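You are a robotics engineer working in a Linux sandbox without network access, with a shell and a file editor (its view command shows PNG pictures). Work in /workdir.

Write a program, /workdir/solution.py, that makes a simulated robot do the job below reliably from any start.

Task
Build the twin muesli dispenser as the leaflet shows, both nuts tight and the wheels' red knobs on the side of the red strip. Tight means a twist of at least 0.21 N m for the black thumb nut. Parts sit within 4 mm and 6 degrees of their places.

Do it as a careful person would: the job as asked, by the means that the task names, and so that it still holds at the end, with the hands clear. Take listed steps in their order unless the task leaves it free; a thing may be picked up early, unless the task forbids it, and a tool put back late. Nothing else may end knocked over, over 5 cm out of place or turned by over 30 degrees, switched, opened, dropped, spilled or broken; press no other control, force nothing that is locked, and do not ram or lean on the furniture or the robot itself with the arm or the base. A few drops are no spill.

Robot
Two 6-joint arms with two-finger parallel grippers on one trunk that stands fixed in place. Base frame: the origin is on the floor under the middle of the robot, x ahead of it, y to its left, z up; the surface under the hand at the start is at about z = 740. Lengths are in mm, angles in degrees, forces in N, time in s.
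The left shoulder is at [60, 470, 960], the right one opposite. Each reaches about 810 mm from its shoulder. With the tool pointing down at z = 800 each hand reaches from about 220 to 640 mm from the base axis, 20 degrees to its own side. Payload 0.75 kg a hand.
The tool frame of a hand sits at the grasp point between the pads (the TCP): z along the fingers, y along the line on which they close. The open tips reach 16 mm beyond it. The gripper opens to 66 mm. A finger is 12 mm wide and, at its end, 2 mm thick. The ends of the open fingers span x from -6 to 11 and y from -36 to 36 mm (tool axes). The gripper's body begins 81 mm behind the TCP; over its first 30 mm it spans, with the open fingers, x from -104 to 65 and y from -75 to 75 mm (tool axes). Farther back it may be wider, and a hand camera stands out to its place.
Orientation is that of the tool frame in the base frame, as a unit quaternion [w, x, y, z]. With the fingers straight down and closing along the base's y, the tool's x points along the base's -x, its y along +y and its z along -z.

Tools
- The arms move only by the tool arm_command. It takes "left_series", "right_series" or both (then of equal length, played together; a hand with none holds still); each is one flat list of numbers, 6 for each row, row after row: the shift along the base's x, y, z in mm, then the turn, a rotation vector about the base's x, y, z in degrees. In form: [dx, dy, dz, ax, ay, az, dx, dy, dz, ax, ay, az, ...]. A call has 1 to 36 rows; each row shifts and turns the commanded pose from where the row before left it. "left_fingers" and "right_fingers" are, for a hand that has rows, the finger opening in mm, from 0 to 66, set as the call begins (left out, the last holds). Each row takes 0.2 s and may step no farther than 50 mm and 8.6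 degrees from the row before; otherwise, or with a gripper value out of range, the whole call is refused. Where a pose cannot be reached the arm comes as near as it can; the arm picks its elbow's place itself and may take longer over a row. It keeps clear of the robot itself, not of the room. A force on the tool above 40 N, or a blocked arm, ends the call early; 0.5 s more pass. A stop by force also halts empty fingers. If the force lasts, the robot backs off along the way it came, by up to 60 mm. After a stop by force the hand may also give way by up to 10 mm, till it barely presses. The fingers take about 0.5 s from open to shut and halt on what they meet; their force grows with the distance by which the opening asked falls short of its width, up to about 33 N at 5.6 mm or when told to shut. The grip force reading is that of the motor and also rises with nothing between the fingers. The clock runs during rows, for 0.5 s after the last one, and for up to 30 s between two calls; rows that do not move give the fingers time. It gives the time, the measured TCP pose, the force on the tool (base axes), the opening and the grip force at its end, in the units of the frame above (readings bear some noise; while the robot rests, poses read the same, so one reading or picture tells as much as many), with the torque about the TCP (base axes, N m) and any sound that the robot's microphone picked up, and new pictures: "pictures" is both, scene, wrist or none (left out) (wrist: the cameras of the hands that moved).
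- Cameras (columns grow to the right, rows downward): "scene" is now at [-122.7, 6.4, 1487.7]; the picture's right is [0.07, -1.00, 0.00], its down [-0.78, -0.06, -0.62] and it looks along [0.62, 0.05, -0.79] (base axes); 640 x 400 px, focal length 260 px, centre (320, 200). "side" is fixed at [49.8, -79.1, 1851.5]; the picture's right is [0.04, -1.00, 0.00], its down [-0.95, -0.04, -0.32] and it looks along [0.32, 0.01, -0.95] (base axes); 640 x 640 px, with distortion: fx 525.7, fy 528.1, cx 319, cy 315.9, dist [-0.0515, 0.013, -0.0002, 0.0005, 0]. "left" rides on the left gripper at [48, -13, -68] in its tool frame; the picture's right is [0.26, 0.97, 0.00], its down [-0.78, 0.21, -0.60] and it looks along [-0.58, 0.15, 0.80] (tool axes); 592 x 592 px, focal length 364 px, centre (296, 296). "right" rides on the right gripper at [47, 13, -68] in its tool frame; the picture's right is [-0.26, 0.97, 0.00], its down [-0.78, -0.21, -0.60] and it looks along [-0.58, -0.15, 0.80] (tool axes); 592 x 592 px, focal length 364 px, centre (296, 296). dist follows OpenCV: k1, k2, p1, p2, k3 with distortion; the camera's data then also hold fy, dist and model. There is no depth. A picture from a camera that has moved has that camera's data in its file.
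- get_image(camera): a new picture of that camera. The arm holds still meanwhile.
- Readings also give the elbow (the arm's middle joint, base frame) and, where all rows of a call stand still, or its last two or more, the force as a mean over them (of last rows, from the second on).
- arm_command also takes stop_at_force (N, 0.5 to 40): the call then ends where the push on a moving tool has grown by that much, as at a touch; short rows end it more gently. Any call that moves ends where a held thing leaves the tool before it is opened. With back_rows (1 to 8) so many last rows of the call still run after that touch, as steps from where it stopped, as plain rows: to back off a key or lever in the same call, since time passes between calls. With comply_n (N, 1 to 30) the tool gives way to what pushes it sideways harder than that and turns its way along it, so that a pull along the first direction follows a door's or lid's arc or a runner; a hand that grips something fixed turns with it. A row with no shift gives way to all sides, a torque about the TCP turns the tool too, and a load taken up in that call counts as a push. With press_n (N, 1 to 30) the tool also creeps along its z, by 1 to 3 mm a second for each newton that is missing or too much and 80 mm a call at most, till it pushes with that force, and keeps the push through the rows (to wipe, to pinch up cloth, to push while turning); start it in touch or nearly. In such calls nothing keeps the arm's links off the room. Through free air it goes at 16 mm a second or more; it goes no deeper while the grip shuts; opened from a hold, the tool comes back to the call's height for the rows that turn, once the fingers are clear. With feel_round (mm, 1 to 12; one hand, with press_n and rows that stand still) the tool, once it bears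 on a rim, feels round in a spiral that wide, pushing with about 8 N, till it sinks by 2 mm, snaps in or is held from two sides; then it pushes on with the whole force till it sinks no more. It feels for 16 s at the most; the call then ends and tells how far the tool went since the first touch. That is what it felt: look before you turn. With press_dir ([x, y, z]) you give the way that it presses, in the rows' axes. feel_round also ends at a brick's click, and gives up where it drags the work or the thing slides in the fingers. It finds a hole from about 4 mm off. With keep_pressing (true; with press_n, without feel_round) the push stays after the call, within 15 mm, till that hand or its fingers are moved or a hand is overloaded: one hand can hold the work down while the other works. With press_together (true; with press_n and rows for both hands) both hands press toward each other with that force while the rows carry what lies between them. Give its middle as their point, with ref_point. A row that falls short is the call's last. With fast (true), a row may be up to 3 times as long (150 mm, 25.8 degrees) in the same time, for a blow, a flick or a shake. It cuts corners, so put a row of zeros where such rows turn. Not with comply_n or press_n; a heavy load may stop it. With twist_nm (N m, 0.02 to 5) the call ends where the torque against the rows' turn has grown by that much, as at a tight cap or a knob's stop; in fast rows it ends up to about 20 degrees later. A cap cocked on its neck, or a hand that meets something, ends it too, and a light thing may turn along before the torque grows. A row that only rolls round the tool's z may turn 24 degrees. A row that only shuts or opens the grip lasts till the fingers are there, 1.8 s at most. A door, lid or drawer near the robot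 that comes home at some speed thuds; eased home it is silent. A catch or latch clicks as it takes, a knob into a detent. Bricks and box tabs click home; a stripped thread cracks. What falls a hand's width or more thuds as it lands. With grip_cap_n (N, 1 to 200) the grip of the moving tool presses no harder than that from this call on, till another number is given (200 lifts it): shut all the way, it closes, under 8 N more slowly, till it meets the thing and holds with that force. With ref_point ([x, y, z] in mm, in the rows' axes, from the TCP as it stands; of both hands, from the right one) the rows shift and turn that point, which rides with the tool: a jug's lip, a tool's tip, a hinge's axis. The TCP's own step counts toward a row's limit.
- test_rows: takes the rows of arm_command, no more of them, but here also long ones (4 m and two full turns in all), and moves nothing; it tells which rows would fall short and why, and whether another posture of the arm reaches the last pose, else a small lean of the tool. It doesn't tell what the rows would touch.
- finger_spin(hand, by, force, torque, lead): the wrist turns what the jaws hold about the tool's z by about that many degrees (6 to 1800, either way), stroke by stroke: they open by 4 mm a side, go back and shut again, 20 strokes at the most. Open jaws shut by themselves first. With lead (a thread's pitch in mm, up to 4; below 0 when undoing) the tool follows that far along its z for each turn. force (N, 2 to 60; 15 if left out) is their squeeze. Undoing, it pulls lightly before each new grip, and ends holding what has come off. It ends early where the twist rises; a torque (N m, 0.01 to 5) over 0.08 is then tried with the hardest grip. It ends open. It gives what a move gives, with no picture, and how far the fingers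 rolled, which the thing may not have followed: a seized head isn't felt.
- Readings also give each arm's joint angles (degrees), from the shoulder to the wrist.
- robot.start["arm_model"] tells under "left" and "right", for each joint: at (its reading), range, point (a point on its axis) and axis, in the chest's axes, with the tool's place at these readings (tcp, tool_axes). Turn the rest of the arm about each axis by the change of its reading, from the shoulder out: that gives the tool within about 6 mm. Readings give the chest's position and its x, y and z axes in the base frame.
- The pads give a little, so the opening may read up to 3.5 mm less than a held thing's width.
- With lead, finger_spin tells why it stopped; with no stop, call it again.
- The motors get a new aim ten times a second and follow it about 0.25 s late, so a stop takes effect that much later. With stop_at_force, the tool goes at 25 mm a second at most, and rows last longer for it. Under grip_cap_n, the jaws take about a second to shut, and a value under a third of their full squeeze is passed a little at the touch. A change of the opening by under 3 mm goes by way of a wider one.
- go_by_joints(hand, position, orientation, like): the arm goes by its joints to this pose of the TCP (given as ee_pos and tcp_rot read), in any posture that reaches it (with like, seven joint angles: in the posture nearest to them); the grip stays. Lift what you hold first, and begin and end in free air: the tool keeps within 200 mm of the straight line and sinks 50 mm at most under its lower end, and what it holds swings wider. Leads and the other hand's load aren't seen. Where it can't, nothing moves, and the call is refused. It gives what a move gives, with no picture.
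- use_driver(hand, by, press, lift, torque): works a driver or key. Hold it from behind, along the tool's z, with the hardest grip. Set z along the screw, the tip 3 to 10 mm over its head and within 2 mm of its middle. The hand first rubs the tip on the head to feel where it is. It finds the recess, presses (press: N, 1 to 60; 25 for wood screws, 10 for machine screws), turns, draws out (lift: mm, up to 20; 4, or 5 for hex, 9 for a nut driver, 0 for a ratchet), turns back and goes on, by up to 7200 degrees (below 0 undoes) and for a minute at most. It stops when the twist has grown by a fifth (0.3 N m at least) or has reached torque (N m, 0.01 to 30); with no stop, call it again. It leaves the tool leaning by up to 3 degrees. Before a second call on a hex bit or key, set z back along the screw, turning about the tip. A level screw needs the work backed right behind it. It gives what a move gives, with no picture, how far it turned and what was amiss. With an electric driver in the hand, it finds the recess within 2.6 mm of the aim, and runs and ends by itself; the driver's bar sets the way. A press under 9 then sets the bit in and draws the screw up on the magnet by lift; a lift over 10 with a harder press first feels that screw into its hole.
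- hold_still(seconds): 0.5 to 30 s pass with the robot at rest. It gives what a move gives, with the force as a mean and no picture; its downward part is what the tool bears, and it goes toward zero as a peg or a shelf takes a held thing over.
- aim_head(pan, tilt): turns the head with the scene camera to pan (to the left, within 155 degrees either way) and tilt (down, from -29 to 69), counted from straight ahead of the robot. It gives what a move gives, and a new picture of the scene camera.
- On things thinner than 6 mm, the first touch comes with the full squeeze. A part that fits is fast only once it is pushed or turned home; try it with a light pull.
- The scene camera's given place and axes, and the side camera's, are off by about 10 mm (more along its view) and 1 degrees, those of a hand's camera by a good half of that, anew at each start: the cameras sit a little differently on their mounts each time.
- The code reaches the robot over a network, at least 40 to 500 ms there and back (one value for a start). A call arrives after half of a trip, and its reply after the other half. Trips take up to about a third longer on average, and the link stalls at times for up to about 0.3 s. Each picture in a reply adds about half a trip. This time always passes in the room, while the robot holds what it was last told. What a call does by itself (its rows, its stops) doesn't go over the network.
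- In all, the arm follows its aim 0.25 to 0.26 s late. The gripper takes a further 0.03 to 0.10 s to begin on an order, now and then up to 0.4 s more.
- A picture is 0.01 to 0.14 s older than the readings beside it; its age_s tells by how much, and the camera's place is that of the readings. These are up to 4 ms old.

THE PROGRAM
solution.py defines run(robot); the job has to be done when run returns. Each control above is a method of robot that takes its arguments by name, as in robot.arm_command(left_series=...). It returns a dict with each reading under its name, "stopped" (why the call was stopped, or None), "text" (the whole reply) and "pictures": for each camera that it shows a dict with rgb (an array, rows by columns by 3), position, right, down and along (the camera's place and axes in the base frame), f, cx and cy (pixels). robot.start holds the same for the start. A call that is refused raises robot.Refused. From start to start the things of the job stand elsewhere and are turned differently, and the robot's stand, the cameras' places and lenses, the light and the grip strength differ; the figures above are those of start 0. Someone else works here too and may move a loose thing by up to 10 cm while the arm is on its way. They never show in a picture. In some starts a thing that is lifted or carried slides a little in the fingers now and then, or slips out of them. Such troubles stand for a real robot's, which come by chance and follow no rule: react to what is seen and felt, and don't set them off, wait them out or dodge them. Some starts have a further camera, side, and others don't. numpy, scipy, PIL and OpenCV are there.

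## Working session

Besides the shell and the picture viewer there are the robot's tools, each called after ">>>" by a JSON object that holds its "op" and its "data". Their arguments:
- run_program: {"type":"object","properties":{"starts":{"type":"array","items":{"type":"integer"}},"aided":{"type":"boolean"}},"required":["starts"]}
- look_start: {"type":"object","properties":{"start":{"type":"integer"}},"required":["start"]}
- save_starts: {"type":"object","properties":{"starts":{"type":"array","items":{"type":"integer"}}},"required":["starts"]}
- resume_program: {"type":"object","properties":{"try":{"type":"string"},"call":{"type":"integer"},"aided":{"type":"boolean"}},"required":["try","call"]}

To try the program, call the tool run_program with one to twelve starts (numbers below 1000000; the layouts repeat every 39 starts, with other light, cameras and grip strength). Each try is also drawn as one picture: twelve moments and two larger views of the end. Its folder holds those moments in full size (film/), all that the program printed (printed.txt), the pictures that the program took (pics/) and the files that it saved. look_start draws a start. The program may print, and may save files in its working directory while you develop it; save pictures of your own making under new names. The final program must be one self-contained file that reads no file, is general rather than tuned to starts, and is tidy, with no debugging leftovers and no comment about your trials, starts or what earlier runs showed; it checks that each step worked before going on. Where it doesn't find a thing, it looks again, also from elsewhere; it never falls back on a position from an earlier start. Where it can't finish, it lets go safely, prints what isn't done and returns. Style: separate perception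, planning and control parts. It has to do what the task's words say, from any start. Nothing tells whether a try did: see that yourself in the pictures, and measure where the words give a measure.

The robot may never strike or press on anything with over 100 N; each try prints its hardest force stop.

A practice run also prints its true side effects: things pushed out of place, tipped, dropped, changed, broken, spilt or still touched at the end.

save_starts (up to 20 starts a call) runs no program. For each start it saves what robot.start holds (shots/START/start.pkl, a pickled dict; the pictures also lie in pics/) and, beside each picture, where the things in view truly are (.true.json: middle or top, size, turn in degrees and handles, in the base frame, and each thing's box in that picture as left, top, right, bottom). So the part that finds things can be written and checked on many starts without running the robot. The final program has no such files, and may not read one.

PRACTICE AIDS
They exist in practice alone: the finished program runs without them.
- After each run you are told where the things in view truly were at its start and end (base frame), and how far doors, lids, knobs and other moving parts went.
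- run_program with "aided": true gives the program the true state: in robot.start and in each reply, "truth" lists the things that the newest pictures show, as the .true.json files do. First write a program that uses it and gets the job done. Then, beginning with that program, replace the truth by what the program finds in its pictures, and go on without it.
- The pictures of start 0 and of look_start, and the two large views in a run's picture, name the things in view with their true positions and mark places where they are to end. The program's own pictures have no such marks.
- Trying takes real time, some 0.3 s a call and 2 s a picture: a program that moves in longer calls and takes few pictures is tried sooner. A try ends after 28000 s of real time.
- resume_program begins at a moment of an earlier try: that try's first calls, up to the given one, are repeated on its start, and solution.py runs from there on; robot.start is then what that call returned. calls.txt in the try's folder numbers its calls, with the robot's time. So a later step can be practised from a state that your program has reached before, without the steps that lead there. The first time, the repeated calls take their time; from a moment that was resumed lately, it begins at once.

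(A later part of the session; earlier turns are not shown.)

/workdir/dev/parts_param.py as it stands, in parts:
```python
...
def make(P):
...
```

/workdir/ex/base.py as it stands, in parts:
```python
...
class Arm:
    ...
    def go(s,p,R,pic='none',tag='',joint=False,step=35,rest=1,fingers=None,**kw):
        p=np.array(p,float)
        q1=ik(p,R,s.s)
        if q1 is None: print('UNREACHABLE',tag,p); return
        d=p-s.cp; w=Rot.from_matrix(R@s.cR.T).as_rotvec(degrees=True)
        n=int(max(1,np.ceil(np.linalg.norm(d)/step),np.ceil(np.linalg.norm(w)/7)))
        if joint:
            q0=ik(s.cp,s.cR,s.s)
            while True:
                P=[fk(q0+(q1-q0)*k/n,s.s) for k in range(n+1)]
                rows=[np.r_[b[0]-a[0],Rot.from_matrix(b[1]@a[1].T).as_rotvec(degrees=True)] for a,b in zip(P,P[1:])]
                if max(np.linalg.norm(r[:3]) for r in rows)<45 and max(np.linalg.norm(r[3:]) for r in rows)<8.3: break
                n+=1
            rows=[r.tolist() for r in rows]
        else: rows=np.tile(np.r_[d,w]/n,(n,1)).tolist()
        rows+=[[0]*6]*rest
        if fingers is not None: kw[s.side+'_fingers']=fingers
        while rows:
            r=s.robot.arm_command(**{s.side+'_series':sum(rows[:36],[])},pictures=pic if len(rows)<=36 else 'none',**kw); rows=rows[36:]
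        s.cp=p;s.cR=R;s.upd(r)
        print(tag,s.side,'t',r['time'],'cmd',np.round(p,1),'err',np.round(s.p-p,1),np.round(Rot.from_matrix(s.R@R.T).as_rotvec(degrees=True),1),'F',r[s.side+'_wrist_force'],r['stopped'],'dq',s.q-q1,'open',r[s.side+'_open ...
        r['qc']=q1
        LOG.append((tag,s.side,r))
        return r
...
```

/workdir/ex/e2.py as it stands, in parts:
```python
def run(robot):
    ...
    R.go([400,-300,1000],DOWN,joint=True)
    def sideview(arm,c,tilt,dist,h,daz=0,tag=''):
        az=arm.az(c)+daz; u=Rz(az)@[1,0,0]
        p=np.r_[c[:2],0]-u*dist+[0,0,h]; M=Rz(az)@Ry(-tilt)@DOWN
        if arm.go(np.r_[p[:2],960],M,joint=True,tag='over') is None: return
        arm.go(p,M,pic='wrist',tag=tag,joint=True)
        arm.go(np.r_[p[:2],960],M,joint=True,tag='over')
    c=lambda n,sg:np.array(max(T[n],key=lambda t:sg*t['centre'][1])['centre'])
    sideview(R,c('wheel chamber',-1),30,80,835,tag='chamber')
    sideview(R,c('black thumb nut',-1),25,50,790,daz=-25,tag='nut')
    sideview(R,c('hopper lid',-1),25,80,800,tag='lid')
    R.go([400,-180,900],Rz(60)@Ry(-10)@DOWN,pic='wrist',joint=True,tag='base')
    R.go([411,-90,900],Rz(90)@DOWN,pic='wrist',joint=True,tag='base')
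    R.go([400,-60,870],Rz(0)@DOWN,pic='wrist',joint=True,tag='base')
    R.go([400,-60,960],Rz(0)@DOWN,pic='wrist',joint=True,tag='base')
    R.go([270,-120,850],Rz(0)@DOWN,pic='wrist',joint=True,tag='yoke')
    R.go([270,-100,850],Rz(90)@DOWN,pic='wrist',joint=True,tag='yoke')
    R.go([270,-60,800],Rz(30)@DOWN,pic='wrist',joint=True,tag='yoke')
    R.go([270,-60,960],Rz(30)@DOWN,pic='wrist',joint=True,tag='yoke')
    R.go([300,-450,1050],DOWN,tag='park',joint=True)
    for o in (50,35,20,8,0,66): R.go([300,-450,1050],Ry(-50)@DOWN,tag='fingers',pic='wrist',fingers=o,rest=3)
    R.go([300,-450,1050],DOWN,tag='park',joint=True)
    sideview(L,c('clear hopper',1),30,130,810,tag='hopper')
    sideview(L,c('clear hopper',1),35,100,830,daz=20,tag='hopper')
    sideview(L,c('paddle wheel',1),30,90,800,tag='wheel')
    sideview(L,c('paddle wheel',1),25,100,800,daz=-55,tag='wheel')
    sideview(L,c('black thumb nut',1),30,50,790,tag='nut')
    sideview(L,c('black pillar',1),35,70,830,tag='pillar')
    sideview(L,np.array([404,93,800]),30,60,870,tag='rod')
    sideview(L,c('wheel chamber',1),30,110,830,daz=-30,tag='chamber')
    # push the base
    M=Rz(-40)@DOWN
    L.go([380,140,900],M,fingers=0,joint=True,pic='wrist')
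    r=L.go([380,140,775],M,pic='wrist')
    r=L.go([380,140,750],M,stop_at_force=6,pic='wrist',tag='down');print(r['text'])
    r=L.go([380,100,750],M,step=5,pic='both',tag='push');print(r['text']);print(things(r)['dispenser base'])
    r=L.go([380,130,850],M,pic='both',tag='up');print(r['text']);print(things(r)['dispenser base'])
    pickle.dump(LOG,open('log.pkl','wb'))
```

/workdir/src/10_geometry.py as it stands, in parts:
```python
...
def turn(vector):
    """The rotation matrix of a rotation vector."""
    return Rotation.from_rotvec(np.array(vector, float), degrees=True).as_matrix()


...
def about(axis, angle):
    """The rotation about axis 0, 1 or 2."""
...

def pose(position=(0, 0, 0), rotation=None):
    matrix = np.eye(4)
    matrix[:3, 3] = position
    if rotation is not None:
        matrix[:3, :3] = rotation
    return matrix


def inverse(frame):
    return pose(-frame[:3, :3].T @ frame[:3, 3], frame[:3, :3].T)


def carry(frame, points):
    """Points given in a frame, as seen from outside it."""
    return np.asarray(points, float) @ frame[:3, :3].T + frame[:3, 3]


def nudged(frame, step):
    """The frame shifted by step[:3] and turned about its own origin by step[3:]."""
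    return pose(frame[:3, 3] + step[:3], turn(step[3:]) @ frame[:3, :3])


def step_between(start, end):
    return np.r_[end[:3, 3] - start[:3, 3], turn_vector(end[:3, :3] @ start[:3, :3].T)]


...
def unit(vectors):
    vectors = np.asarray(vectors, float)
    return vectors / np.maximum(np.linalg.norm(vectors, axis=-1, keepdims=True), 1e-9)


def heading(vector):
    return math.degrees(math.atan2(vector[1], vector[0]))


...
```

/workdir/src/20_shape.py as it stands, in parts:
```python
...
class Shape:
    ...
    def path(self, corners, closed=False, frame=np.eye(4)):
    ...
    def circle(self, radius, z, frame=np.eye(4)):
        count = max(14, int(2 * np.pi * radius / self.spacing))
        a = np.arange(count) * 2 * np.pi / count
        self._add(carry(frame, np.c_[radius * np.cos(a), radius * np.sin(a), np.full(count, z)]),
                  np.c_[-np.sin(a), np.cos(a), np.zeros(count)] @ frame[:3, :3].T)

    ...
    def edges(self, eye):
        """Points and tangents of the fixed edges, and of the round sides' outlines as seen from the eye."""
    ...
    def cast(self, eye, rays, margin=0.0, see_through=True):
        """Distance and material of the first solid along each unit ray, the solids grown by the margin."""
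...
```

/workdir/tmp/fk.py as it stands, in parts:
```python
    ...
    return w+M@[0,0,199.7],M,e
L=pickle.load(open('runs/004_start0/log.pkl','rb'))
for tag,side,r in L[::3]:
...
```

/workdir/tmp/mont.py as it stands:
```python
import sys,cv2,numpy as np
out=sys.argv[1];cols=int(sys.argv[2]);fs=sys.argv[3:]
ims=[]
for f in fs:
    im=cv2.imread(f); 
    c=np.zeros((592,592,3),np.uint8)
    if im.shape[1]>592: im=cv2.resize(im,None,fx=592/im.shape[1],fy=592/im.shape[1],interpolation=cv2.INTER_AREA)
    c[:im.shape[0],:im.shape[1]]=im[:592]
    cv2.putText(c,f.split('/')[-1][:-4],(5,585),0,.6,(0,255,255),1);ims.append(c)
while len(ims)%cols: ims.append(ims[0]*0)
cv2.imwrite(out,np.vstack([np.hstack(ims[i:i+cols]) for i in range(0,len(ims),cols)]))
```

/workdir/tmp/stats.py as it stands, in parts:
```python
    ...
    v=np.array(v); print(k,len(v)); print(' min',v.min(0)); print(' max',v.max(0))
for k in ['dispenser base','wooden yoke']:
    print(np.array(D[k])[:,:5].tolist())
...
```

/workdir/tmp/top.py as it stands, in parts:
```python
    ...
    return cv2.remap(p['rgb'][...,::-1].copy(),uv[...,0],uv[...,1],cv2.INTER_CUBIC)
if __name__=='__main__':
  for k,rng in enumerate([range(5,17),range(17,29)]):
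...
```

```bash
cd /workdir; cat > src/30_edges.py <<'E'
# ---------------------------------------------------------------------------
# Perception: fitting the models' edges to a picture
# ---------------------------------------------------------------------------

# For each material: its lightness, blueness and redness, then how much each of them varies.
LOOKS = np.array([
    [0.0, 0.45, -0.25, 0.30, 0.08, 0.06],
    [0.25, 0.0, 0.0, 0.45, 0.10, 0.04],
    [-0.9, 0.05, 0.0, 0.25, 0.12, 0.06],
    [-0.4, -1.1, 1.1, 0.30, 0.20, 0.20],
    [-0.1, -0.75, 0.35, 0.35, 0.15, 0.08],
    [0.1, 0.05, 0.0, 0.70, 0.25, 0.12],
    [0.0, 0.25, -0.12, 0.40, 0.25, 0.15],
    [0.0, 0.15, -0.08, 0.50, 0.40, 0.30],
])
CHANNEL_GAINS = np.array([1.0, 1.5, 1.0])


def colour_steps(steps, level):
    """Changes of lightness, blueness and redness from RGB changes about a mean colour."""
    relative = steps / (level + 12.0)
    r, g, b = relative[..., 0], relative[..., 1], relative[..., 2]
    return np.stack([steps.sum(-1) / (level.sum(-1) + 36.0), b - r, r - g], -1)


class View:
    """A picture and its lens. Poses given to its methods are in the camera's frame."""

    def __init__(self, picture):
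        self.rgb = cv2.GaussianBlur(picture["rgb"].astype(np.float32), (0, 0), 0.6)
        self.focal = float(picture["f"])
        self.centre = np.array([picture["cx"], picture["cy"]]) - 0.5
        self.size = np.array(self.rgb.shape[1::-1])
        axes = np.array([picture["right"], picture["down"], picture["along"]], float).T
        self.stated = pose(picture["position"], Rotation.from_matrix(axes).as_matrix())
        self.hidden = np.zeros(self.rgb.shape[:2], np.uint8)
        self._responses = {}

    def project(self, points):
        return self.centre + self.focal * points[..., :2] / np.maximum(points[..., 2:], 1.0)

    def rays(self, pixels):
        return unit(np.c_[(pixels - self.centre) / self.focal, np.ones(len(pixels))])

    def shows(self, pixels, border=3):
        inside = np.all((pixels >= border) & (pixels <= self.size - 1 - border), -1)
        columns, rows = np.moveaxis(np.clip(np.rint(pixels), 0, self.size - 1).astype(int), -1, 0)
        return inside & (self.hidden[rows, columns] == 0)

    def colours(self, pixels):
        grid = pixels.astype(np.float32)
        return cv2.remap(self.rgb, grid[..., 0], grid[..., 1], cv2.INTER_LINEAR, borderMode=cv2.BORDER_REPLICATE)

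    def silhouette(self, shape, placement, grow=0):
        mask = np.zeros_like(self.hidden)
        for solid in shape.solids:
            corners = carry(placement, solid)
            if corners[:, 2].max() > 5:
                outline = cv2.convexHull(np.clip(self.project(corners) * 8, -1e5, 1e5).astype(np.int32))
                cv2.fillConvexPoly(mask, outline, 1, shift=3)
        return cv2.dilate(mask, disc(grow)) if grow else mask

    def responses(self, slack):
        """For eight directions, how well an edge across that direction shows within the slack of each pixel."""
        if slack not in self._responses:
            level = cv2.blur(self.rgb, (7, 7))
            gx, gy = (colour_steps(cv2.Sobel(self.rgb, cv2.CV_32F, dx, 1 - dx) / 8, level) * CHANNEL_GAINS
                      for dx in (1, 0))
            xx, xy, yy = ((a * b).sum(-1).astype(np.float32) for a, b in ((gx, gx), (gx, gy), (gy, gy)))
            energy = xx + yy + 1e-9
            strength = energy / (energy + 0.035 ** 2) * (self.hidden == 0)
            maps = []
            for angle in np.arange(8) * np.pi / 8:
                c, s = math.cos(angle), math.sin(angle)
                along = (c * c * xx + 2 * c * s * xy + s * s * yy) / energy
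                sharp = (strength * along ** 6).astype(np.float32)
                soft = cv2.GaussianBlur(cv2.dilate(sharp, disc(slack)), (0, 0), 0.5 + 0.7 * slack)
                maps.append(soft - 0.6 * cv2.blur(soft, (31, 31)))
            self._responses[slack] = np.array(maps)
        return self._responses[slack]


def disc(radius):
    return cv2.getStructuringElement(cv2.MORPH_ELLIPSE, (2 * radius + 1, 2 * radius + 1))


def cast_rays(rays, bodies, margin=0.0):
    """Distance and material of what each of the camera's rays meets first among (shape, pose) pairs."""
    depth, material = np.full(len(rays), np.inf), np.full(len(rays), UNKNOWN)
    for shape, placement in bodies:
        found, kind = shape.cast(inverse(placement)[:3, 3], rays @ placement[:3, :3], margin)
        nearer = found < depth
        depth[nearer], material[nearer] = found[nearer], kind[nearer]
    return depth, material


def image_normals(view, points, tangents):
    along = unit(view.project(points + 0.1 * tangents) - view.project(points))
    return np.c_[-along[:, 1], along[:, 0]]


class Outline:
    """The edges of one thing that should show in a view, and the picture's edges near them."""

    def __init__(self, view, shape, placement, others=(), behind=UNKNOWN, gap=3.0):
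        self.view = view
        points, tangents = shape.edges(inverse(placement)[:3, 3])
        seen, directions = carry(placement, points), tangents @ placement[:3, :3].T
        pixels = view.project(seen)
        length = np.linalg.norm(view.project(seen + shape.spacing * directions) - pixels, axis=1)
        share = np.minimum(length / gap, 1.0)
        keep = np.diff(np.r_[0, np.floor(np.cumsum(share) + 1e-6)]) > 0
        keep = np.nonzero(keep & (seen[:, 2] > 15) & view.shows(pixels))[0]
        distance = np.linalg.norm(seen[keep], axis=1)
        rays = seen[keep] / distance[:, None]
        free = cast_rays(rays, [(shape, placement)], -0.25)[0] > distance - 1.0
        free &= cast_rays(rays, others, 0.5)[0] > distance - 4.0
        keep = keep[free]
        self.points, self.tangents = points[keep], tangents[keep]
        normals = image_normals(view, seen[keep], directions[keep])
        sides = np.vstack([pixels[keep] - 2 * normals, pixels[keep] + 2 * normals])
        materials = cast_rays(view.rays(sides), [(shape, placement), *others])[1].reshape(2, -1)
        before, after = LOOKS[np.where(materials == UNKNOWN, behind, materials)]
        self.expected = np.clip((after[:, :3] - before[:, :3]) / np.hypot(after[:, 3:], before[:, 3:]), -2, 2) / 2
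        self.weights = np.where((materials[0] == materials[1]) & (materials[0] != UNKNOWN), 0.6, 1.0)

    def __len__(self):
        return len(self.points)

    def match(self, placements, slack):
        """How well the edges lie on the picture's at each of many poses."""
        seen = np.einsum("kij,nj->kni", placements[:, :3, :3], self.points) + placements[:, None, :3, 3]
        middle = placements[len(placements) // 2]
        normals = image_normals(self.view, carry(middle, self.points), self.tangents @ middle[:3, :3].T)
        bins = np.rint(np.arctan2(normals[:, 1], normals[:, 0]) * 8 / np.pi).astype(int) % 8
        pixels = np.clip(np.rint(self.view.project(seen)), 0, self.view.size - 1).astype(int)
        return self.view.responses(slack)[bins, pixels[..., 1], pixels[..., 0]] @ self.weights / self.weights.sum()

    def search(self, placement, reach):
        """Collects the best few picture edges across each model edge, within the reach in pixels."""
        seen = carry(placement, self.points)
        self.origins = self.view.project(seen)
        self.normals = image_normals(self.view, seen, self.tangents @ placement[:3, :3].T)
        offsets = np.arange(-reach - 2, reach + 3.0)
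        line = self.origins[:, None] + offsets[:, None] * self.normals[:, None]
        sideways = (self.normals[:, ::-1] * (1, -1))[:, None]
        profile = sum(self.view.colours(line + k * sideways) for k in (-1.2, 0, 1.2)) / 3
        raw = (profile[:, 2:] - profile[:, :-2]) / 2
        steps = colour_steps(raw, cv2.blur(profile, (7, 1))[:, 1:-1]) * CHANNEL_GAINS
        size = np.linalg.norm(steps, axis=-1)
        against = (np.maximum(-steps * self.expected[:, None], 0) * np.abs(steps)).sum(-1) / (size ** 2 + 1e-9)
        slope = np.sqrt((raw ** 2).sum(-1) + 2 * (raw[..., 2] - raw[..., 0]) ** 2)
        left, top, right = slope[:, :-2], slope[:, 1:-1], slope[:, 2:]
        quality = (size ** 2 / (size ** 2 + 0.03 ** 2) * (1 - against) ** 3)[:, 1:-1]
        quality *= (top > left) & (top >= right) & self.view.shows(line[:, 2:-2], 1)
        places = offsets[2:-2] + np.clip(0.5 * (left - right) / np.minimum(left - 2 * top + right, -1e-6), -0.5, 0.5)
        best = np.argsort(-quality, axis=1)[:, :5]
        self.offsets, self.quality = np.take_along_axis(places, best, 1), np.take_along_axis(quality, best, 1)

    def misfit(self, placement, spread):
        """Each edge's distance to its likeliest picture edge, a weight, and the distance's slope by the pose."""
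        seen = carry(placement, self.points)
        moved = ((self.view.project(seen) - self.origins) * self.normals).sum(1)
        gaps = self.offsets - moved[:, None]
        likely = self.quality * np.exp(-0.5 * (gaps / spread) ** 2)
        rows, pick = np.arange(len(gaps)), likely.argmax(1)
        z = seen[:, 2:]
        slope = np.c_[self.normals, -(self.normals * seen[:, :2] / z).sum(1)] * self.view.focal / z
        jacobian = np.c_[slope, np.radians(np.cross(seen - placement[:3, 3], slope))]
        return gaps[rows, pick], likely[rows, pick] * self.weights, jacobian

    def support(self, placement):
        """The share of the edges that lie on an edge of the picture."""
        return self.misfit(placement, 1.2)[1].sum() / self.weights.sum()


E
cat > dev/build.py <<'E'
import glob,sys
open(sys.argv[1] if len(sys.argv)>1 else '/workdir/dev/lib.py','w').write(''.join(open(f).read() for f in sorted(glob.glob('/workdir/src/*.py'))).rstrip()+'\n')
E
cat > dev/calib.py <<'E'
import pickle,sys,time
from lib import *
import parts_param as pp
pp.__dict__.update({k:v for k,v in globals().items() if not k.startswith('__')})
np.set_printoptions(linewidth=200,suppress=True,precision=2)
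NAMES={'dispenser base':'base','wooden yoke':'yoke','portion cup':'cup','black pillar':'pillar','wheel chamber':'chamber','paddle wheel':'wheel','clear hopper':'hopper','hopper lid':'lid','black thumb nut':'nut'}
def draw(view,items,scale=1):
    im=cv2.resize(view.rgb[...,::-1].astype(np.uint8),None,fx=scale,fy=scale,interpolation=cv2.INTER_CUBIC)
    for o,T in items:
        if not len(o): continue
        uv=view.project(carry(T,o.points)); w=o.misfit(T,1.2)[1]/o.weights if hasattr(o,'offsets') else np.ones(len(uv))
        for p,k in zip(uv,w): cv2.circle(im,tuple(np.rint(((p+.5)*scale-.5)*4).astype(int)),3,(0,255,0) if k>.3 else (0,0,255),-1,cv2.LINE_AA,2)
    return im
def fitcam(view,C,objs,S,spreads=(4,2.5,1.5),prior=None):
    for sp in spreads:
        rel=[(S[n],inverse(C)@T) for n,T in objs]
        outs=[Outline(view,s,T,rel[:i]+rel[i+1:]) for i,(s,T) in enumerate(rel)]
        for o,(s,T) in zip(outs,rel):
            if len(o)>5:o.search(T,int(sp*3))
        for it in range(5):
            H=np.diag([1/10**2]*3+[1/3**2]*3);b=np.zeros(6)
            for o,(n,T) in zip(outs,objs):
                if len(o)<=5: continue
                Tr=inverse(C)@T; r,w,J=o.misfit(Tr,sp)
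                J=-np.c_[J[:,:3],J[:,3:]+np.radians(np.cross(Tr[:3,3],J[:,:3]))]
                H+=J.T@(J*w[:,None]);b+=J.T@(w*r)
            d=np.linalg.solve(H,b); C=C@pose(d[:3],turn(d[3:]))
    return C,outs,H
def coarse(view,C,objs,S):
    rel=[(S[n],inverse(C)@T) for n,T in objs]
    outs=[Outline(view,s,T,rel[:i]+rel[i+1:],gap=6) for i,(s,T) in enumerate(rel)]
    g=np.array(list(itertools.product(np.arange(-9,9.1,.6),np.arange(-9,9.1,.6),np.arange(-4,4.1,2))))
    cands=[]
    for dz in (-10,0,10):
        D=np.tile(np.eye(4),(len(g),1,1));D[:,:3,:3]=Rotation.from_rotvec(g,degrees=True).as_matrix();D[:,2,3]=dz
        sc=sum(o.match(D@T,3)*len(o) for o,(s,T) in zip(outs,rel) if len(o)>5)
        cands.append(C@inverse(D[np.argmax(sc)]))
    return cands
def load():
    data=[]
    for run in ('004_start0','005_start0'):
        L=pickle.load(open(f'/workdir/runs/{run}/log.pkl','rb'))
        for tag,side,r in L:
            if side in r['pictures'] and r[side+'_opening']>60 and tag not in('leaflet','fingers') and len(r['truth'])>0: data.append((run,tag,side,r))
    return data
if __name__=='__main__':
    S=pp.make(pp.P0); data=load()
    masks={s:cv2.dilate((np.percentile([r['pictures'][s]['rgb'].mean(2) for _,_,sd,r in data if sd==s],80,axis=0)<60).astype(np.uint8),disc(5)) for s in('left','right')}
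    out=[];ims=[]
    for k,(run,tag,side,r) in enumerate(data):
        v=View(r['pictures'][side]);v.hidden=masks[side]
        objs=[(NAMES[t['name']],pose((*t['centre'][:2],740),about(2,t['yaw']))) for t in r['truth'] if t['tilt']<3]
        t0=time.time();best=None
        try: cs=coarse(v,v.stated,objs,S)
        except Exception as e: print(k,e);continue
        for C in cs:
            C,outs,H=fitcam(v,C,objs,S,(8,5,3,2))
            items=[(o,inverse(C)@T) for o,(n,T) in zip(outs,objs) if len(o)>5]
            sup=sum(o.support(T)*len(o) for o,T in items)/sum(len(o) for o,T in items)
            if best is None or sup>best[0]: best=(sup,C,items)
        sup,C,items=best
        print(k,tag,side,len(objs),round(sup,2),step_between(v.stated,C),round(time.time()-t0,1),flush=True)
        out.append(dict(k=k,C=C,objs=objs,sup=sup)); im=draw(v,items);cv2.putText(im,str(k),(5,585),0,.7,(0,255,255),2);cv2.imwrite(f'/workdir/tmp/f{k}.png',im)
    pickle.dump((out,masks),open('/workdir/tmp/cal0.pkl','wb'))
E
cd dev; python3 build.py; export OMP_NUM_THREADS=1; python3 calib.py
```

```text
0 wheel chamber left 16 0.61 [-7.31  0.35 -0.86  3.5  -1.39 -4.91] 2.9
1 wheel chamber left 16 0.67 [-5.59 -7.99 -1.66  2.93 -0.74 -5.12] 3.3
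2 wheel chamber left 16 0.72 [-0.35  7.1   2.63  2.74 -2.12 -5.3 ] 6.5
3 paddle wheel left 16 0.45 [-12.47   0.79  -3.22   3.46  -3.05  -3.55] 2.9
4 paddle wheel left 16 0.55 [-4.64 -7.61 -2.57  3.28 -0.28 -3.92] 4.8
5 paddle wheel left 16 0.56 [-5.82  6.24  2.07  3.08 -2.88 -4.14] 1.8
6 clear hopper left 16 0.54 [-8.05 -2.59  1.15  3.98 -0.38 -3.62] 3.8
7 clear hopper left 16 0.56 [ -4.57 -10.41  -0.81   3.49   0.51  -3.24] 4.5
8 clear hopper left 16 0.59 [-2.55  5.31  3.39  2.81 -0.93 -3.58] 4.9
9 portion cup left 16 0.52 [-6.89  1.78  0.24  3.2  -1.36 -5.73] 4.8
10 hopper lid left 16 0.66 [-8.93  0.7   1.17  3.37 -0.4  -5.52] 2.7
11 black thumb nut left 16 0.57 [ 17.44 -10.22   5.9    5.61   8.39  -2.57] 1.3
12 black pillar left 16 0.6 [-12.88   4.37  -0.44   2.45  -2.76  -4.73] 2.3
13 base left 16 0.64 [-7.48  1.98 -0.71  2.65 -2.02 -4.74] 4.6
14 base left 16 0.63 [-7.72  2.16 -0.77  3.05 -1.38 -5.21] 4.7
15 yoke left 16 0.69 [-7.41  2.08 -1.88  2.49 -2.44 -5.2 ] 4.0
16 wheel chamber right 16 0.7 [-3.18 -5.28 -5.38 -1.13 -2.24  2.55] 2.2
17 wheel chamber right 16 0.64 [ 4.65 -1.76 -4.91 -0.18 -1.95  2.39] 3.3
18 wheel chamber right 16 0.68 [-8.94 -1.81 -5.   -1.06 -0.94  2.7 ] 2.9
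19 paddle wheel right 16 0.57 [-0.19 -7.27 -6.84 -1.17 -1.65  3.4 ] 3.1
20 paddle wheel right 16 0.59 [ 6.63 -2.91 -5.7  -0.32 -1.87  3.2 ] 7.2
21 paddle wheel right 16 0.57 [-3.24 -1.33 -6.68 -1.65 -0.15  1.88] 3.1
22 clear hopper right 16 0.63 [-0.22 -6.78 -5.21 -1.63 -1.27  2.97] 3.5
23 clear hopper right 16 0.66 [ 5.91 -3.45 -4.8  -0.7  -1.8   3.03] 7.4
24 clear hopper right 16 0.62 [-6.35 -3.06 -5.26 -1.54 -0.16  2.61] 3.3
25 portion cup right 16 0.65 [-0.31 -6.52 -5.53 -0.8  -1.48  3.27] 4.6
26 hopper lid right 16 0.79 [ 0.3  -6.02 -4.91 -1.34 -1.21  3.22] 1.8
27 black thumb nut right 16 0.76 [ 5.43 -3.46 -4.7  -1.74  0.88  0.82] 0.8
28 black pillar right 16 0.75 [-0.84 -7.18 -4.6  -0.87 -1.4   3.58] 1.8
29 chamber right 16 0.71 [ 3.64 -2.36 -3.32 -1.22 -2.11  2.06] 2.2
30 nut right 16 0.79 [-0.56 -6.05 -3.55 -1.23 -0.82  2.84] 1.1
31 lid right 16 0.77 [ 3.34 -6.1  -3.78 -1.76 -1.78  3.17] 1.4
32 base right 16 0.67 [ 5.91 -1.18 -4.72 -0.24 -2.22  2.64] 5.3
33 base right 16 0.64 [ 6.66  2.45 -5.85  0.54 -1.73  2.7 ] 6.5
34 base right 16 0.63 [-2.52 -4.46 -7.18 -1.03 -1.97  2.69] 4.3
35 base right 16 0.68 [-3.43 -5.77 -6.97 -0.69 -2.02  2.68] 5.4
36 yoke right 16 0.62 [-2.39 -6.86 -7.84 -0.51 -1.83  3.27] 5.0
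37 yoke right 16 0.62 [ 6.82  2.58 -6.32  0.84 -1.48  2.91] 3.9
38 yoke right 16 0.58 [ 1.56 -3.4  -9.32  0.02 -2.24  2.84] 3.9
39 yoke right 16 0.62 [ 1.59 -5.14 -6.79 -0.05 -1.98  2.81] 6.7
40 hopper left 16 0.62 [-10.3   -7.78  -4.64   3.67  -1.22  -2.8 ] 2.0
41 hopper left 16 0.59 [-8.19 -4.53 -3.45  4.59 -0.5  -4.18] 2.7
42 wheel left 16 0.55 [-6.44 16.8  -8.49  1.59 -3.19 -8.77] 2.0
43 wheel left 15 0.68 [-0.9   6.47 -3.6   2.36 -2.92 -4.92] 2.4
44 nut left 15 0.62 [-15.5  -23.77 -12.15   2.4   -4.13   8.18] 1.0
45 pillar left 15 0.79 [-5.4   5.44 -6.05  3.76 -3.87 -4.21] 1.6
46 rod left 15 0.66 [-4.73  5.42 -5.31  3.56 -3.73 -4.93] 5.4
47 chamber left 15 0.69 [-2.45  7.79 -2.35  2.4  -2.32 -5.47] 6.5
```

```bash
cd /workdir/tmp; python3 mont.py a.png 3 f0.png f29.png f32.png f36.png f19.png f7.png f41.png f31.png f46.png
```

```text
(no output)
```

View /workdir/tmp/a.png

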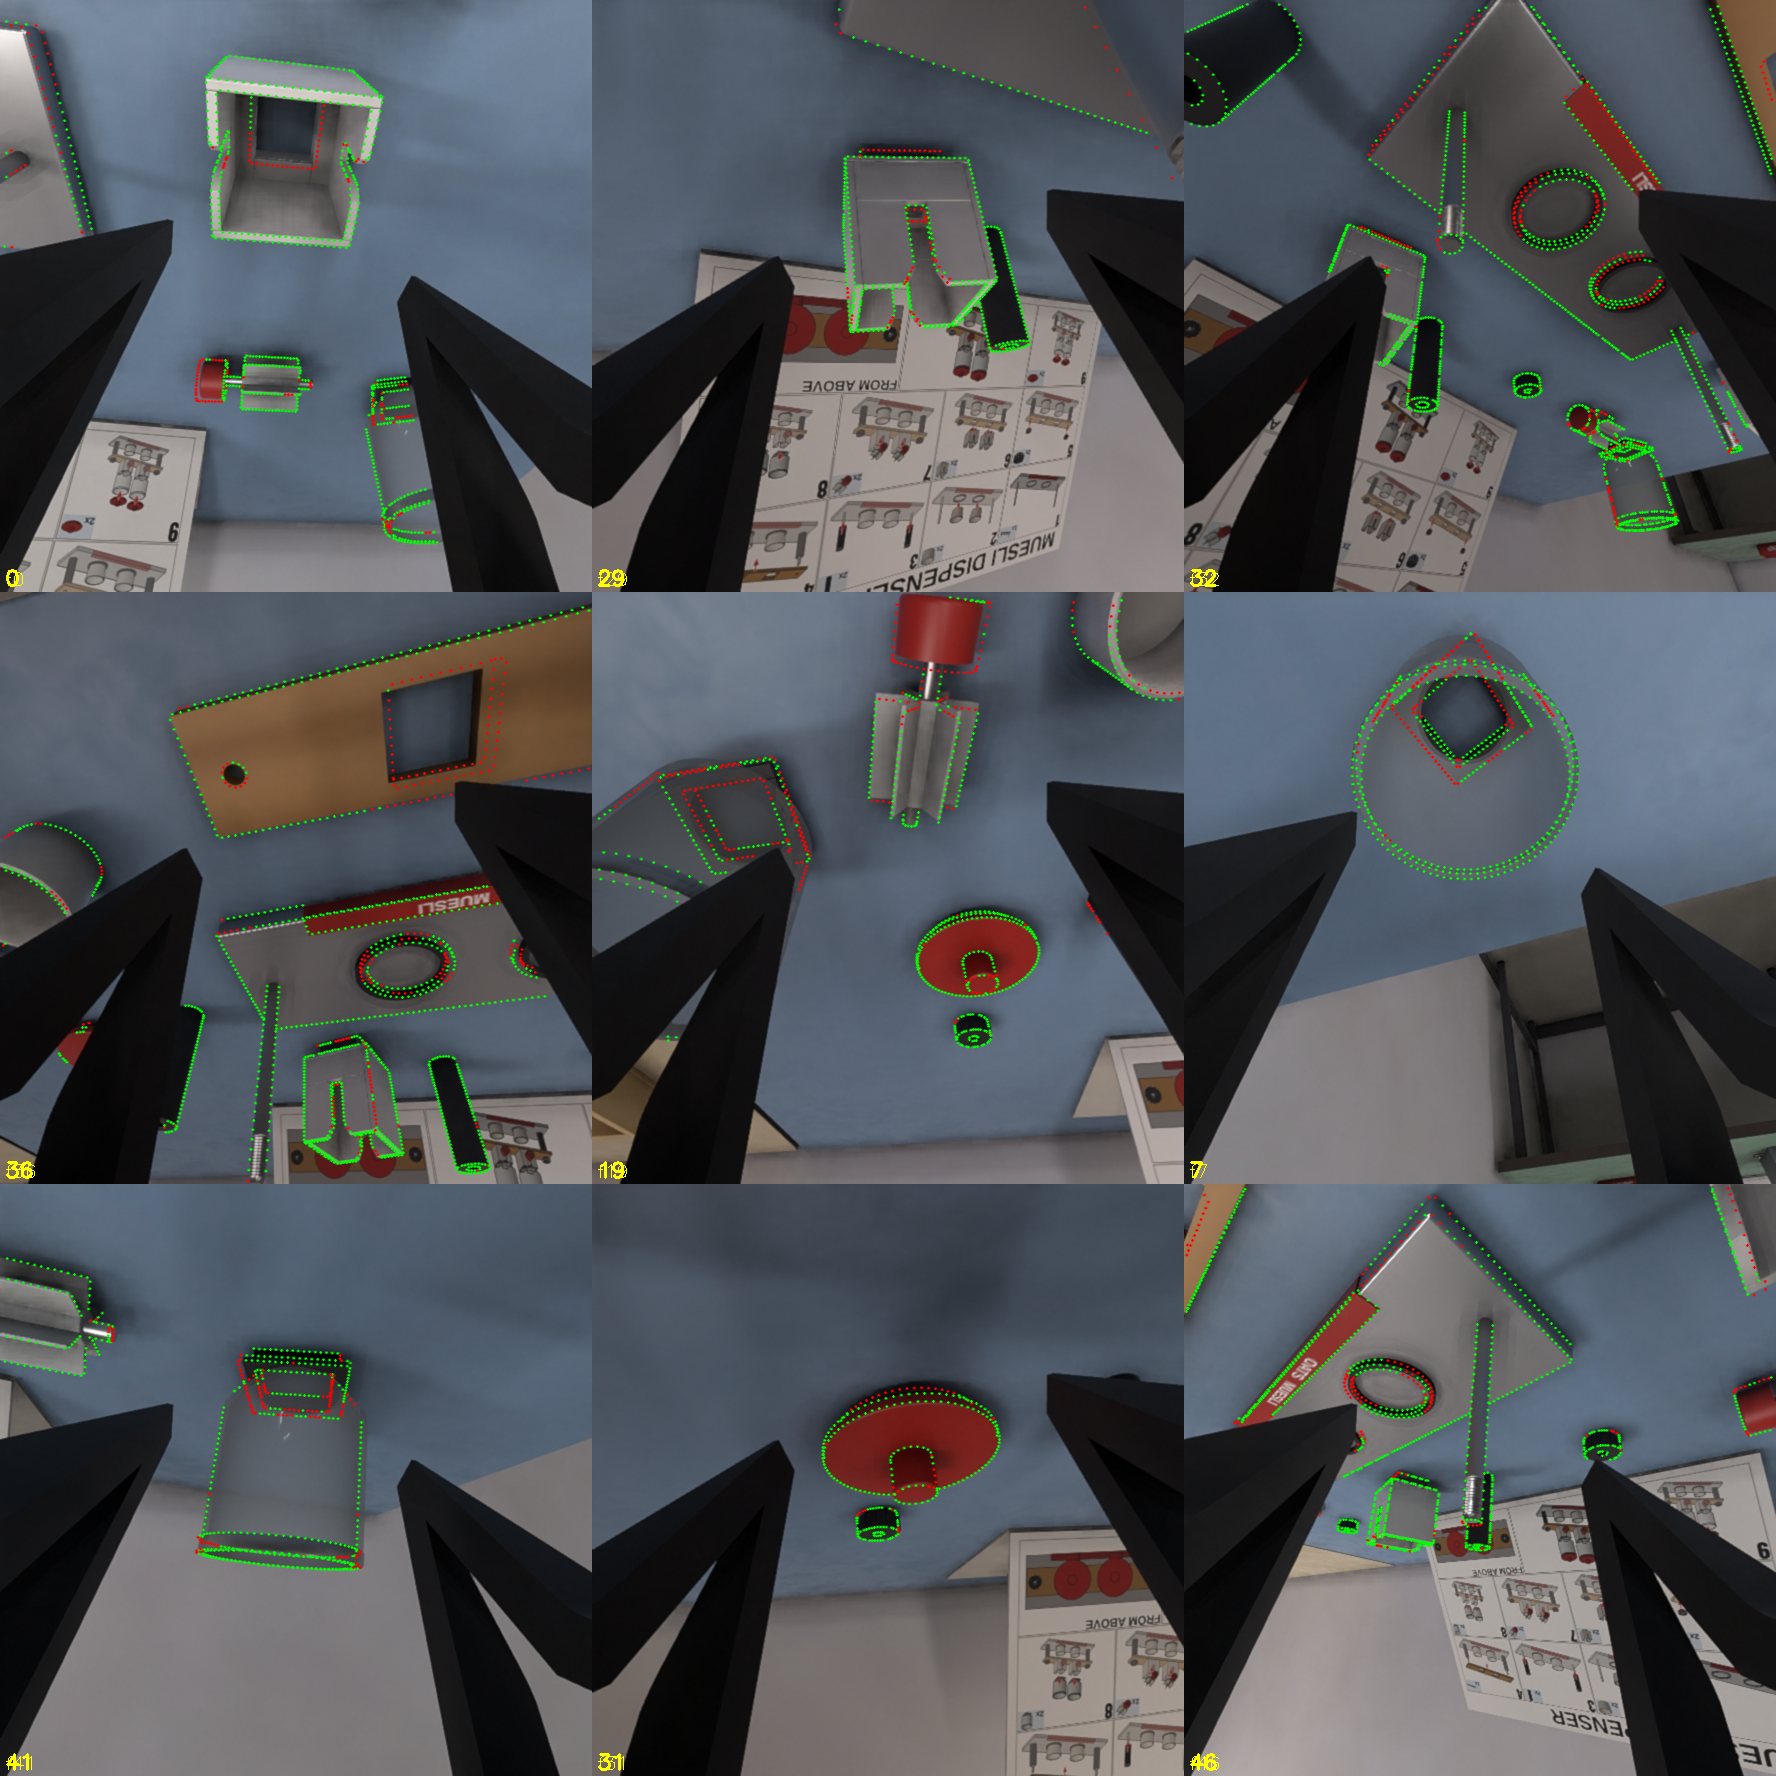

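```bash
cd /workdir/dev; cat > bundle.py <<'E'
from calib import *
from scipy.spatial import cKDTree
import json,os
data=load(); out,masks=pickle.load(open('/workdir/tmp/cal0.pkl','rb'))
P=dict(pp.P0); P.update(b_h=10,b_ri=26,b_ro=31,b_ring=48,y_sq=48,y_s=20,y_s2=20,y_rr=4.8,w_k=15,w_k0=-44,w_k1=-25,k_hole=15,h_fl=28,k_lz=68,k_lw=8.5,k_sl=4,k_z=10,l_z=6,b_sl=98)
if os.path.exists('/workdir/tmp/P.pkl'): P,out,OB=pickle.load(open('/workdir/tmp/P.pkl','rb'))
else:
    OB={}
    out=[o for o in out if o['k'] not in (11,27,42,44,3)]
    for o in out:
        o['ids']=[]
        for n,T in o['objs']:
            key=(n,round(T[0,3]),round(T[1,3])); OB[key]=T; o['ids'].append(key)
for a in sys.argv[2:]:
    k,v=a.split('=');P[k]=float(v)
keys=list(OB); names=[k for k in P if k not in('c_f','n_r0')]
pre=dict(b='base',y='yoke',c='cup',p='pillar',n='nut',k='chamber',w='wheel',h='hopper',l='lid')
views={}
for o in out:
    run,tag,side,r=data[o['k']];v=View(r['pictures'][side]);v.hidden=masks[side];views[o['k']]=v
for sp in eval(sys.argv[1]):
    S=pp.make(P); dS={}
    for n in names:
        for e in (0.01,-0.01):
            s=pp.make({**P,n:P[n]+e})[pre[n[0]]]
            if len(s.edges(np.array([900.,900,300]))[0])==len(S[pre[n[0]]].edges(np.array([900.,900,300]))[0]): break
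        dS[n]=(s,e)
    N=len(names)+3*len(keys)+6*len(out); H=np.zeros((N,N));b=np.zeros(N);tot=0;cnt=0
    for i in range(len(names)):H[i,i]+=1/.5**2
    for j,k in enumerate(keys):
        i=len(names)+3*j;H[i:i+3,i:i+3]+=np.eye(3)*30; b[i:i+2]+=30*(np.array(k[1:])-OB[k][:2,3])
    for m,o in enumerate(out):
        v=views[o['k']];C=o['C'];ci=len(names)+3*len(keys)+6*m;H[ci:ci+6,ci:ci+6]+=np.eye(6)*.05
        rel=[(S[k[0]],inverse(C)@OB[k]) for k in o['ids']];items=[]
        for i,((s,T),k) in enumerate(zip(rel,o['ids'])):
            if np.linalg.norm(T[:3,3])>450: continue
            ol=Outline(v,s,T,rel[:i]+rel[i+1:],gap=2)
            if len(ol)<10: continue
            ol.search(T,int(sp*3)+1); r,w,J=ol.misfit(T,sp); items.append((ol,T)); tot+=ol.support(T)*len(ol);cnt+=len(ol)
            eye=inverse(T)[:3,3];p0=s.edges(eye)[0];idx=cKDTree(p0).query(ol.points)[1]
            gl=J[:,:3]@T[:3,:3]
            cols=[];ids=[]
            for a,n in enumerate(names):
                if pre[n[0]]==k[0]:
                    p1=dS[n][0].edges(eye)[0]
                    if len(p1)==len(p0): cols.append((((p1-p0)[idx]/dS[n][1])*gl).sum(1));ids.append(a)
            Jw=J[:,:3]@C[:3,:3].T;Jr=J[:,3:]@C[:3,:3].T
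            oi=len(names)+3*keys.index(k)
            A=np.c_[np.array(cols).T,Jw[:,:2],Jr[:,2],-J[:,:3],-(J[:,3:]+np.radians(np.cross(T[:3,3],J[:,:3])))]
            ids=ids+[oi,oi+1,oi+2]+list(range(ci,ci+6))
            H[np.ix_(ids,ids)]+=A.T@(A*w[:,None]);b[ids]+=A.T@(w*r)
        im=draw(v,items);cv2.imwrite(f'/workdir/tmp/f{o["k"]}.png',im)
    d=np.linalg.solve(H,b)*1.3
    for i,n in enumerate(names):P[n]+=d[i]
    for j,k in enumerate(keys): e=d[len(names)+3*j:][:3];OB[k]=nudged(OB[k],np.r_[e[:2],0,0,0,e[2]])
    for m,o in enumerate(out): e=d[len(names)+3*len(keys)+6*m:][:6];o['C']=o['C']@pose(e[:3],turn(e[3:]))
    print(sp,tot/cnt,flush=True)
print(' '.join(f'{k}={v:.2f}' for k,v in P.items()))
for k in keys: print(k,OB[k][:2,3],round(heading(OB[k][:3,0]),1),end='; ')
pickle.dump((P,out,OB),open('/workdir/tmp/P.pkl','wb'))
E
export OMP_NUM_THREADS=1; time python3 bundle.py "[4,3,3,2.5,2,2,1.5,1.5,1.2,1.2]"
```

```text
4 0.6117788102240396
3 0.7234508200063715
3 0.7481459406749773
2.5 0.7579638153798356
2 0.763659788657231
2 0.7667279914221955
1.5 0.767970868868824
1.5 0.7716819461035376
1.2 0.7716443929906243
1.2 0.7783896599426576
b_h=13.61 b_l=153.49 b_w=54.85 b_rod=135.23 b_rr=3.86 b_top=120.21 b_ring=50.09 b_ri=24.37 b_ro=29.48 b_rh=0.38 b_sl=100.09 b_sw=14.16 b_y=-0.22 b_ringy=1.39 b_rody=0.93 b_sh=0.42 y_l=152.98 y_w=28.90 y_h=8.93 y_rod=134.98 y_rr=4.71 y_sq=50.02 y_s=18.62 y_s2=18.61 c_r0=22.93 c_r1=28.04 c_h=41.34 c_w=-0.04 c_f=2.50 p_r=11.73 p_b=4.27 p_h=79.35 n_r=14.75 n_z=5.05 n_h=16.41 n_b=3.92 n_r0=9.00 k_s=27.90 k_i=24.59 k_z=11.66 k_h=73.30 k_sp=17.94 k_sl=4.78 k_sz=35.15 k_lw=8.05 k_lz=67.90 k_f=14.16 k_hole=14.69 w_a=3.93 w_z=17.92 w_k=14.52 w_k0=-43.59 w_k1=-25.87 w_p=21.02 w_p0=-12.37 w_p1=32.40 w_e=43.82 h_sp=23.66 h_z=7.70 h_fl=27.94 h_fz=11.14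 h_r0=27.17 h_cz=25.92 h_r=37.88 h_rr=41.09 h_rz=100.51 h_h=107.47 h_ri=37.96 h_in=20.86 l_p=35.34 l_z=7.48 l_r=41.66 l_t=11.64 l_k=10.42 l_h=30.66
('base', 411, -42) [411.28 -41.37] -86.7; ('yoke', 271, -24) [271.34 -23.66] -88.8; ('cup', 283, 258) [283.46 258.1 ] -58.0; ('pillar', 576, -55) [575.63 -55.23] 95.0; ('chamber', 370, 222) [369.85 221.94] -176.2; ('wheel', 560, 228) [559.65 228.25] 3.0; ('hopper', 583, 366) [583.35 365.71] 18.0; ('lid', 302, 436) [302.52 436.12] -79.0; ('cup', 305, -274) [ 304.96 -273.88] -65.0; ('pillar', 461, -259) [ 461.42 -259.02] 14.0; ('chamber', 541, -140) [ 541.59 -140.03] -72.5; ('wheel', 333, -361) [ 332.76 -360.85] -106.5; ('hopper', 362, -461) [ 362.17 -461.32] -91.8; ('lid', 495, -345) [ 494.8  -345.35] -170.0; ('nut', 568, 86) [567.81  86.14] 131.0; ('nut', 591, -353) [ 590.77 -353.04] 163.0; ('cup', 311, 303) [309.73 302.12] -51.0; ('cup', 321, 319) [320.91 319.37] -49.0; ('hopper', 360, -463) [ 360. -463.] -91.0; 
real	1m45.998s
user	1m41.839s
sys	0m2.179s
```

```bash
cd /workdir; cat > tmp/zoom.py <<'E'
import sys,cv2,numpy as np
# out cols size  file:x:y:w ...
out=sys.argv[1];cols=int(sys.argv[2]);sz=int(sys.argv[3]);ims=[]
for a in sys.argv[4:]:
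    f,x,y,w,*g=a.split(':');x,y,w=int(x),int(y),int(w)
    im=cv2.imread(f);im=cv2.copyMakeBorder(im,w,w,w,w,0)[y+w-w//2:y+w+w//2,x+w-w//2:x+w+w//2]
    im=cv2.resize(im,(sz,sz),interpolation=cv2.INTER_CUBIC)
    if g: im=(255*np.clip(im/255*float(g[0]),0,1)**.7).astype(np.uint8)
    ims.append(im)
while len(ims)%cols: ims.append(ims[0]*0)
cv2.imwrite(out,np.vstack([np.hstack(ims[i:i+cols]) for i in range(0,len(ims),cols)]))
E
A=runs/005_start0/pics; python3 tmp/zoom.py tmp/a.png 3 520 $A/014_right.png:320:250:110:2.5 $A/060_left.png:300:260:110:2.5 $A/068_left.png:290:310:90:1.2 $A/026_right.png:300:350:200:1.5 $A/029_right.png:300:300:400:1.5 $A/048_left.png:295:210:160:2 $A/018_right.png:320:260:200:2 $A/010_right.png:325:230:200:1.3 $A/052_left.png:290:285:190:1.3
```

```text
(no output)
```

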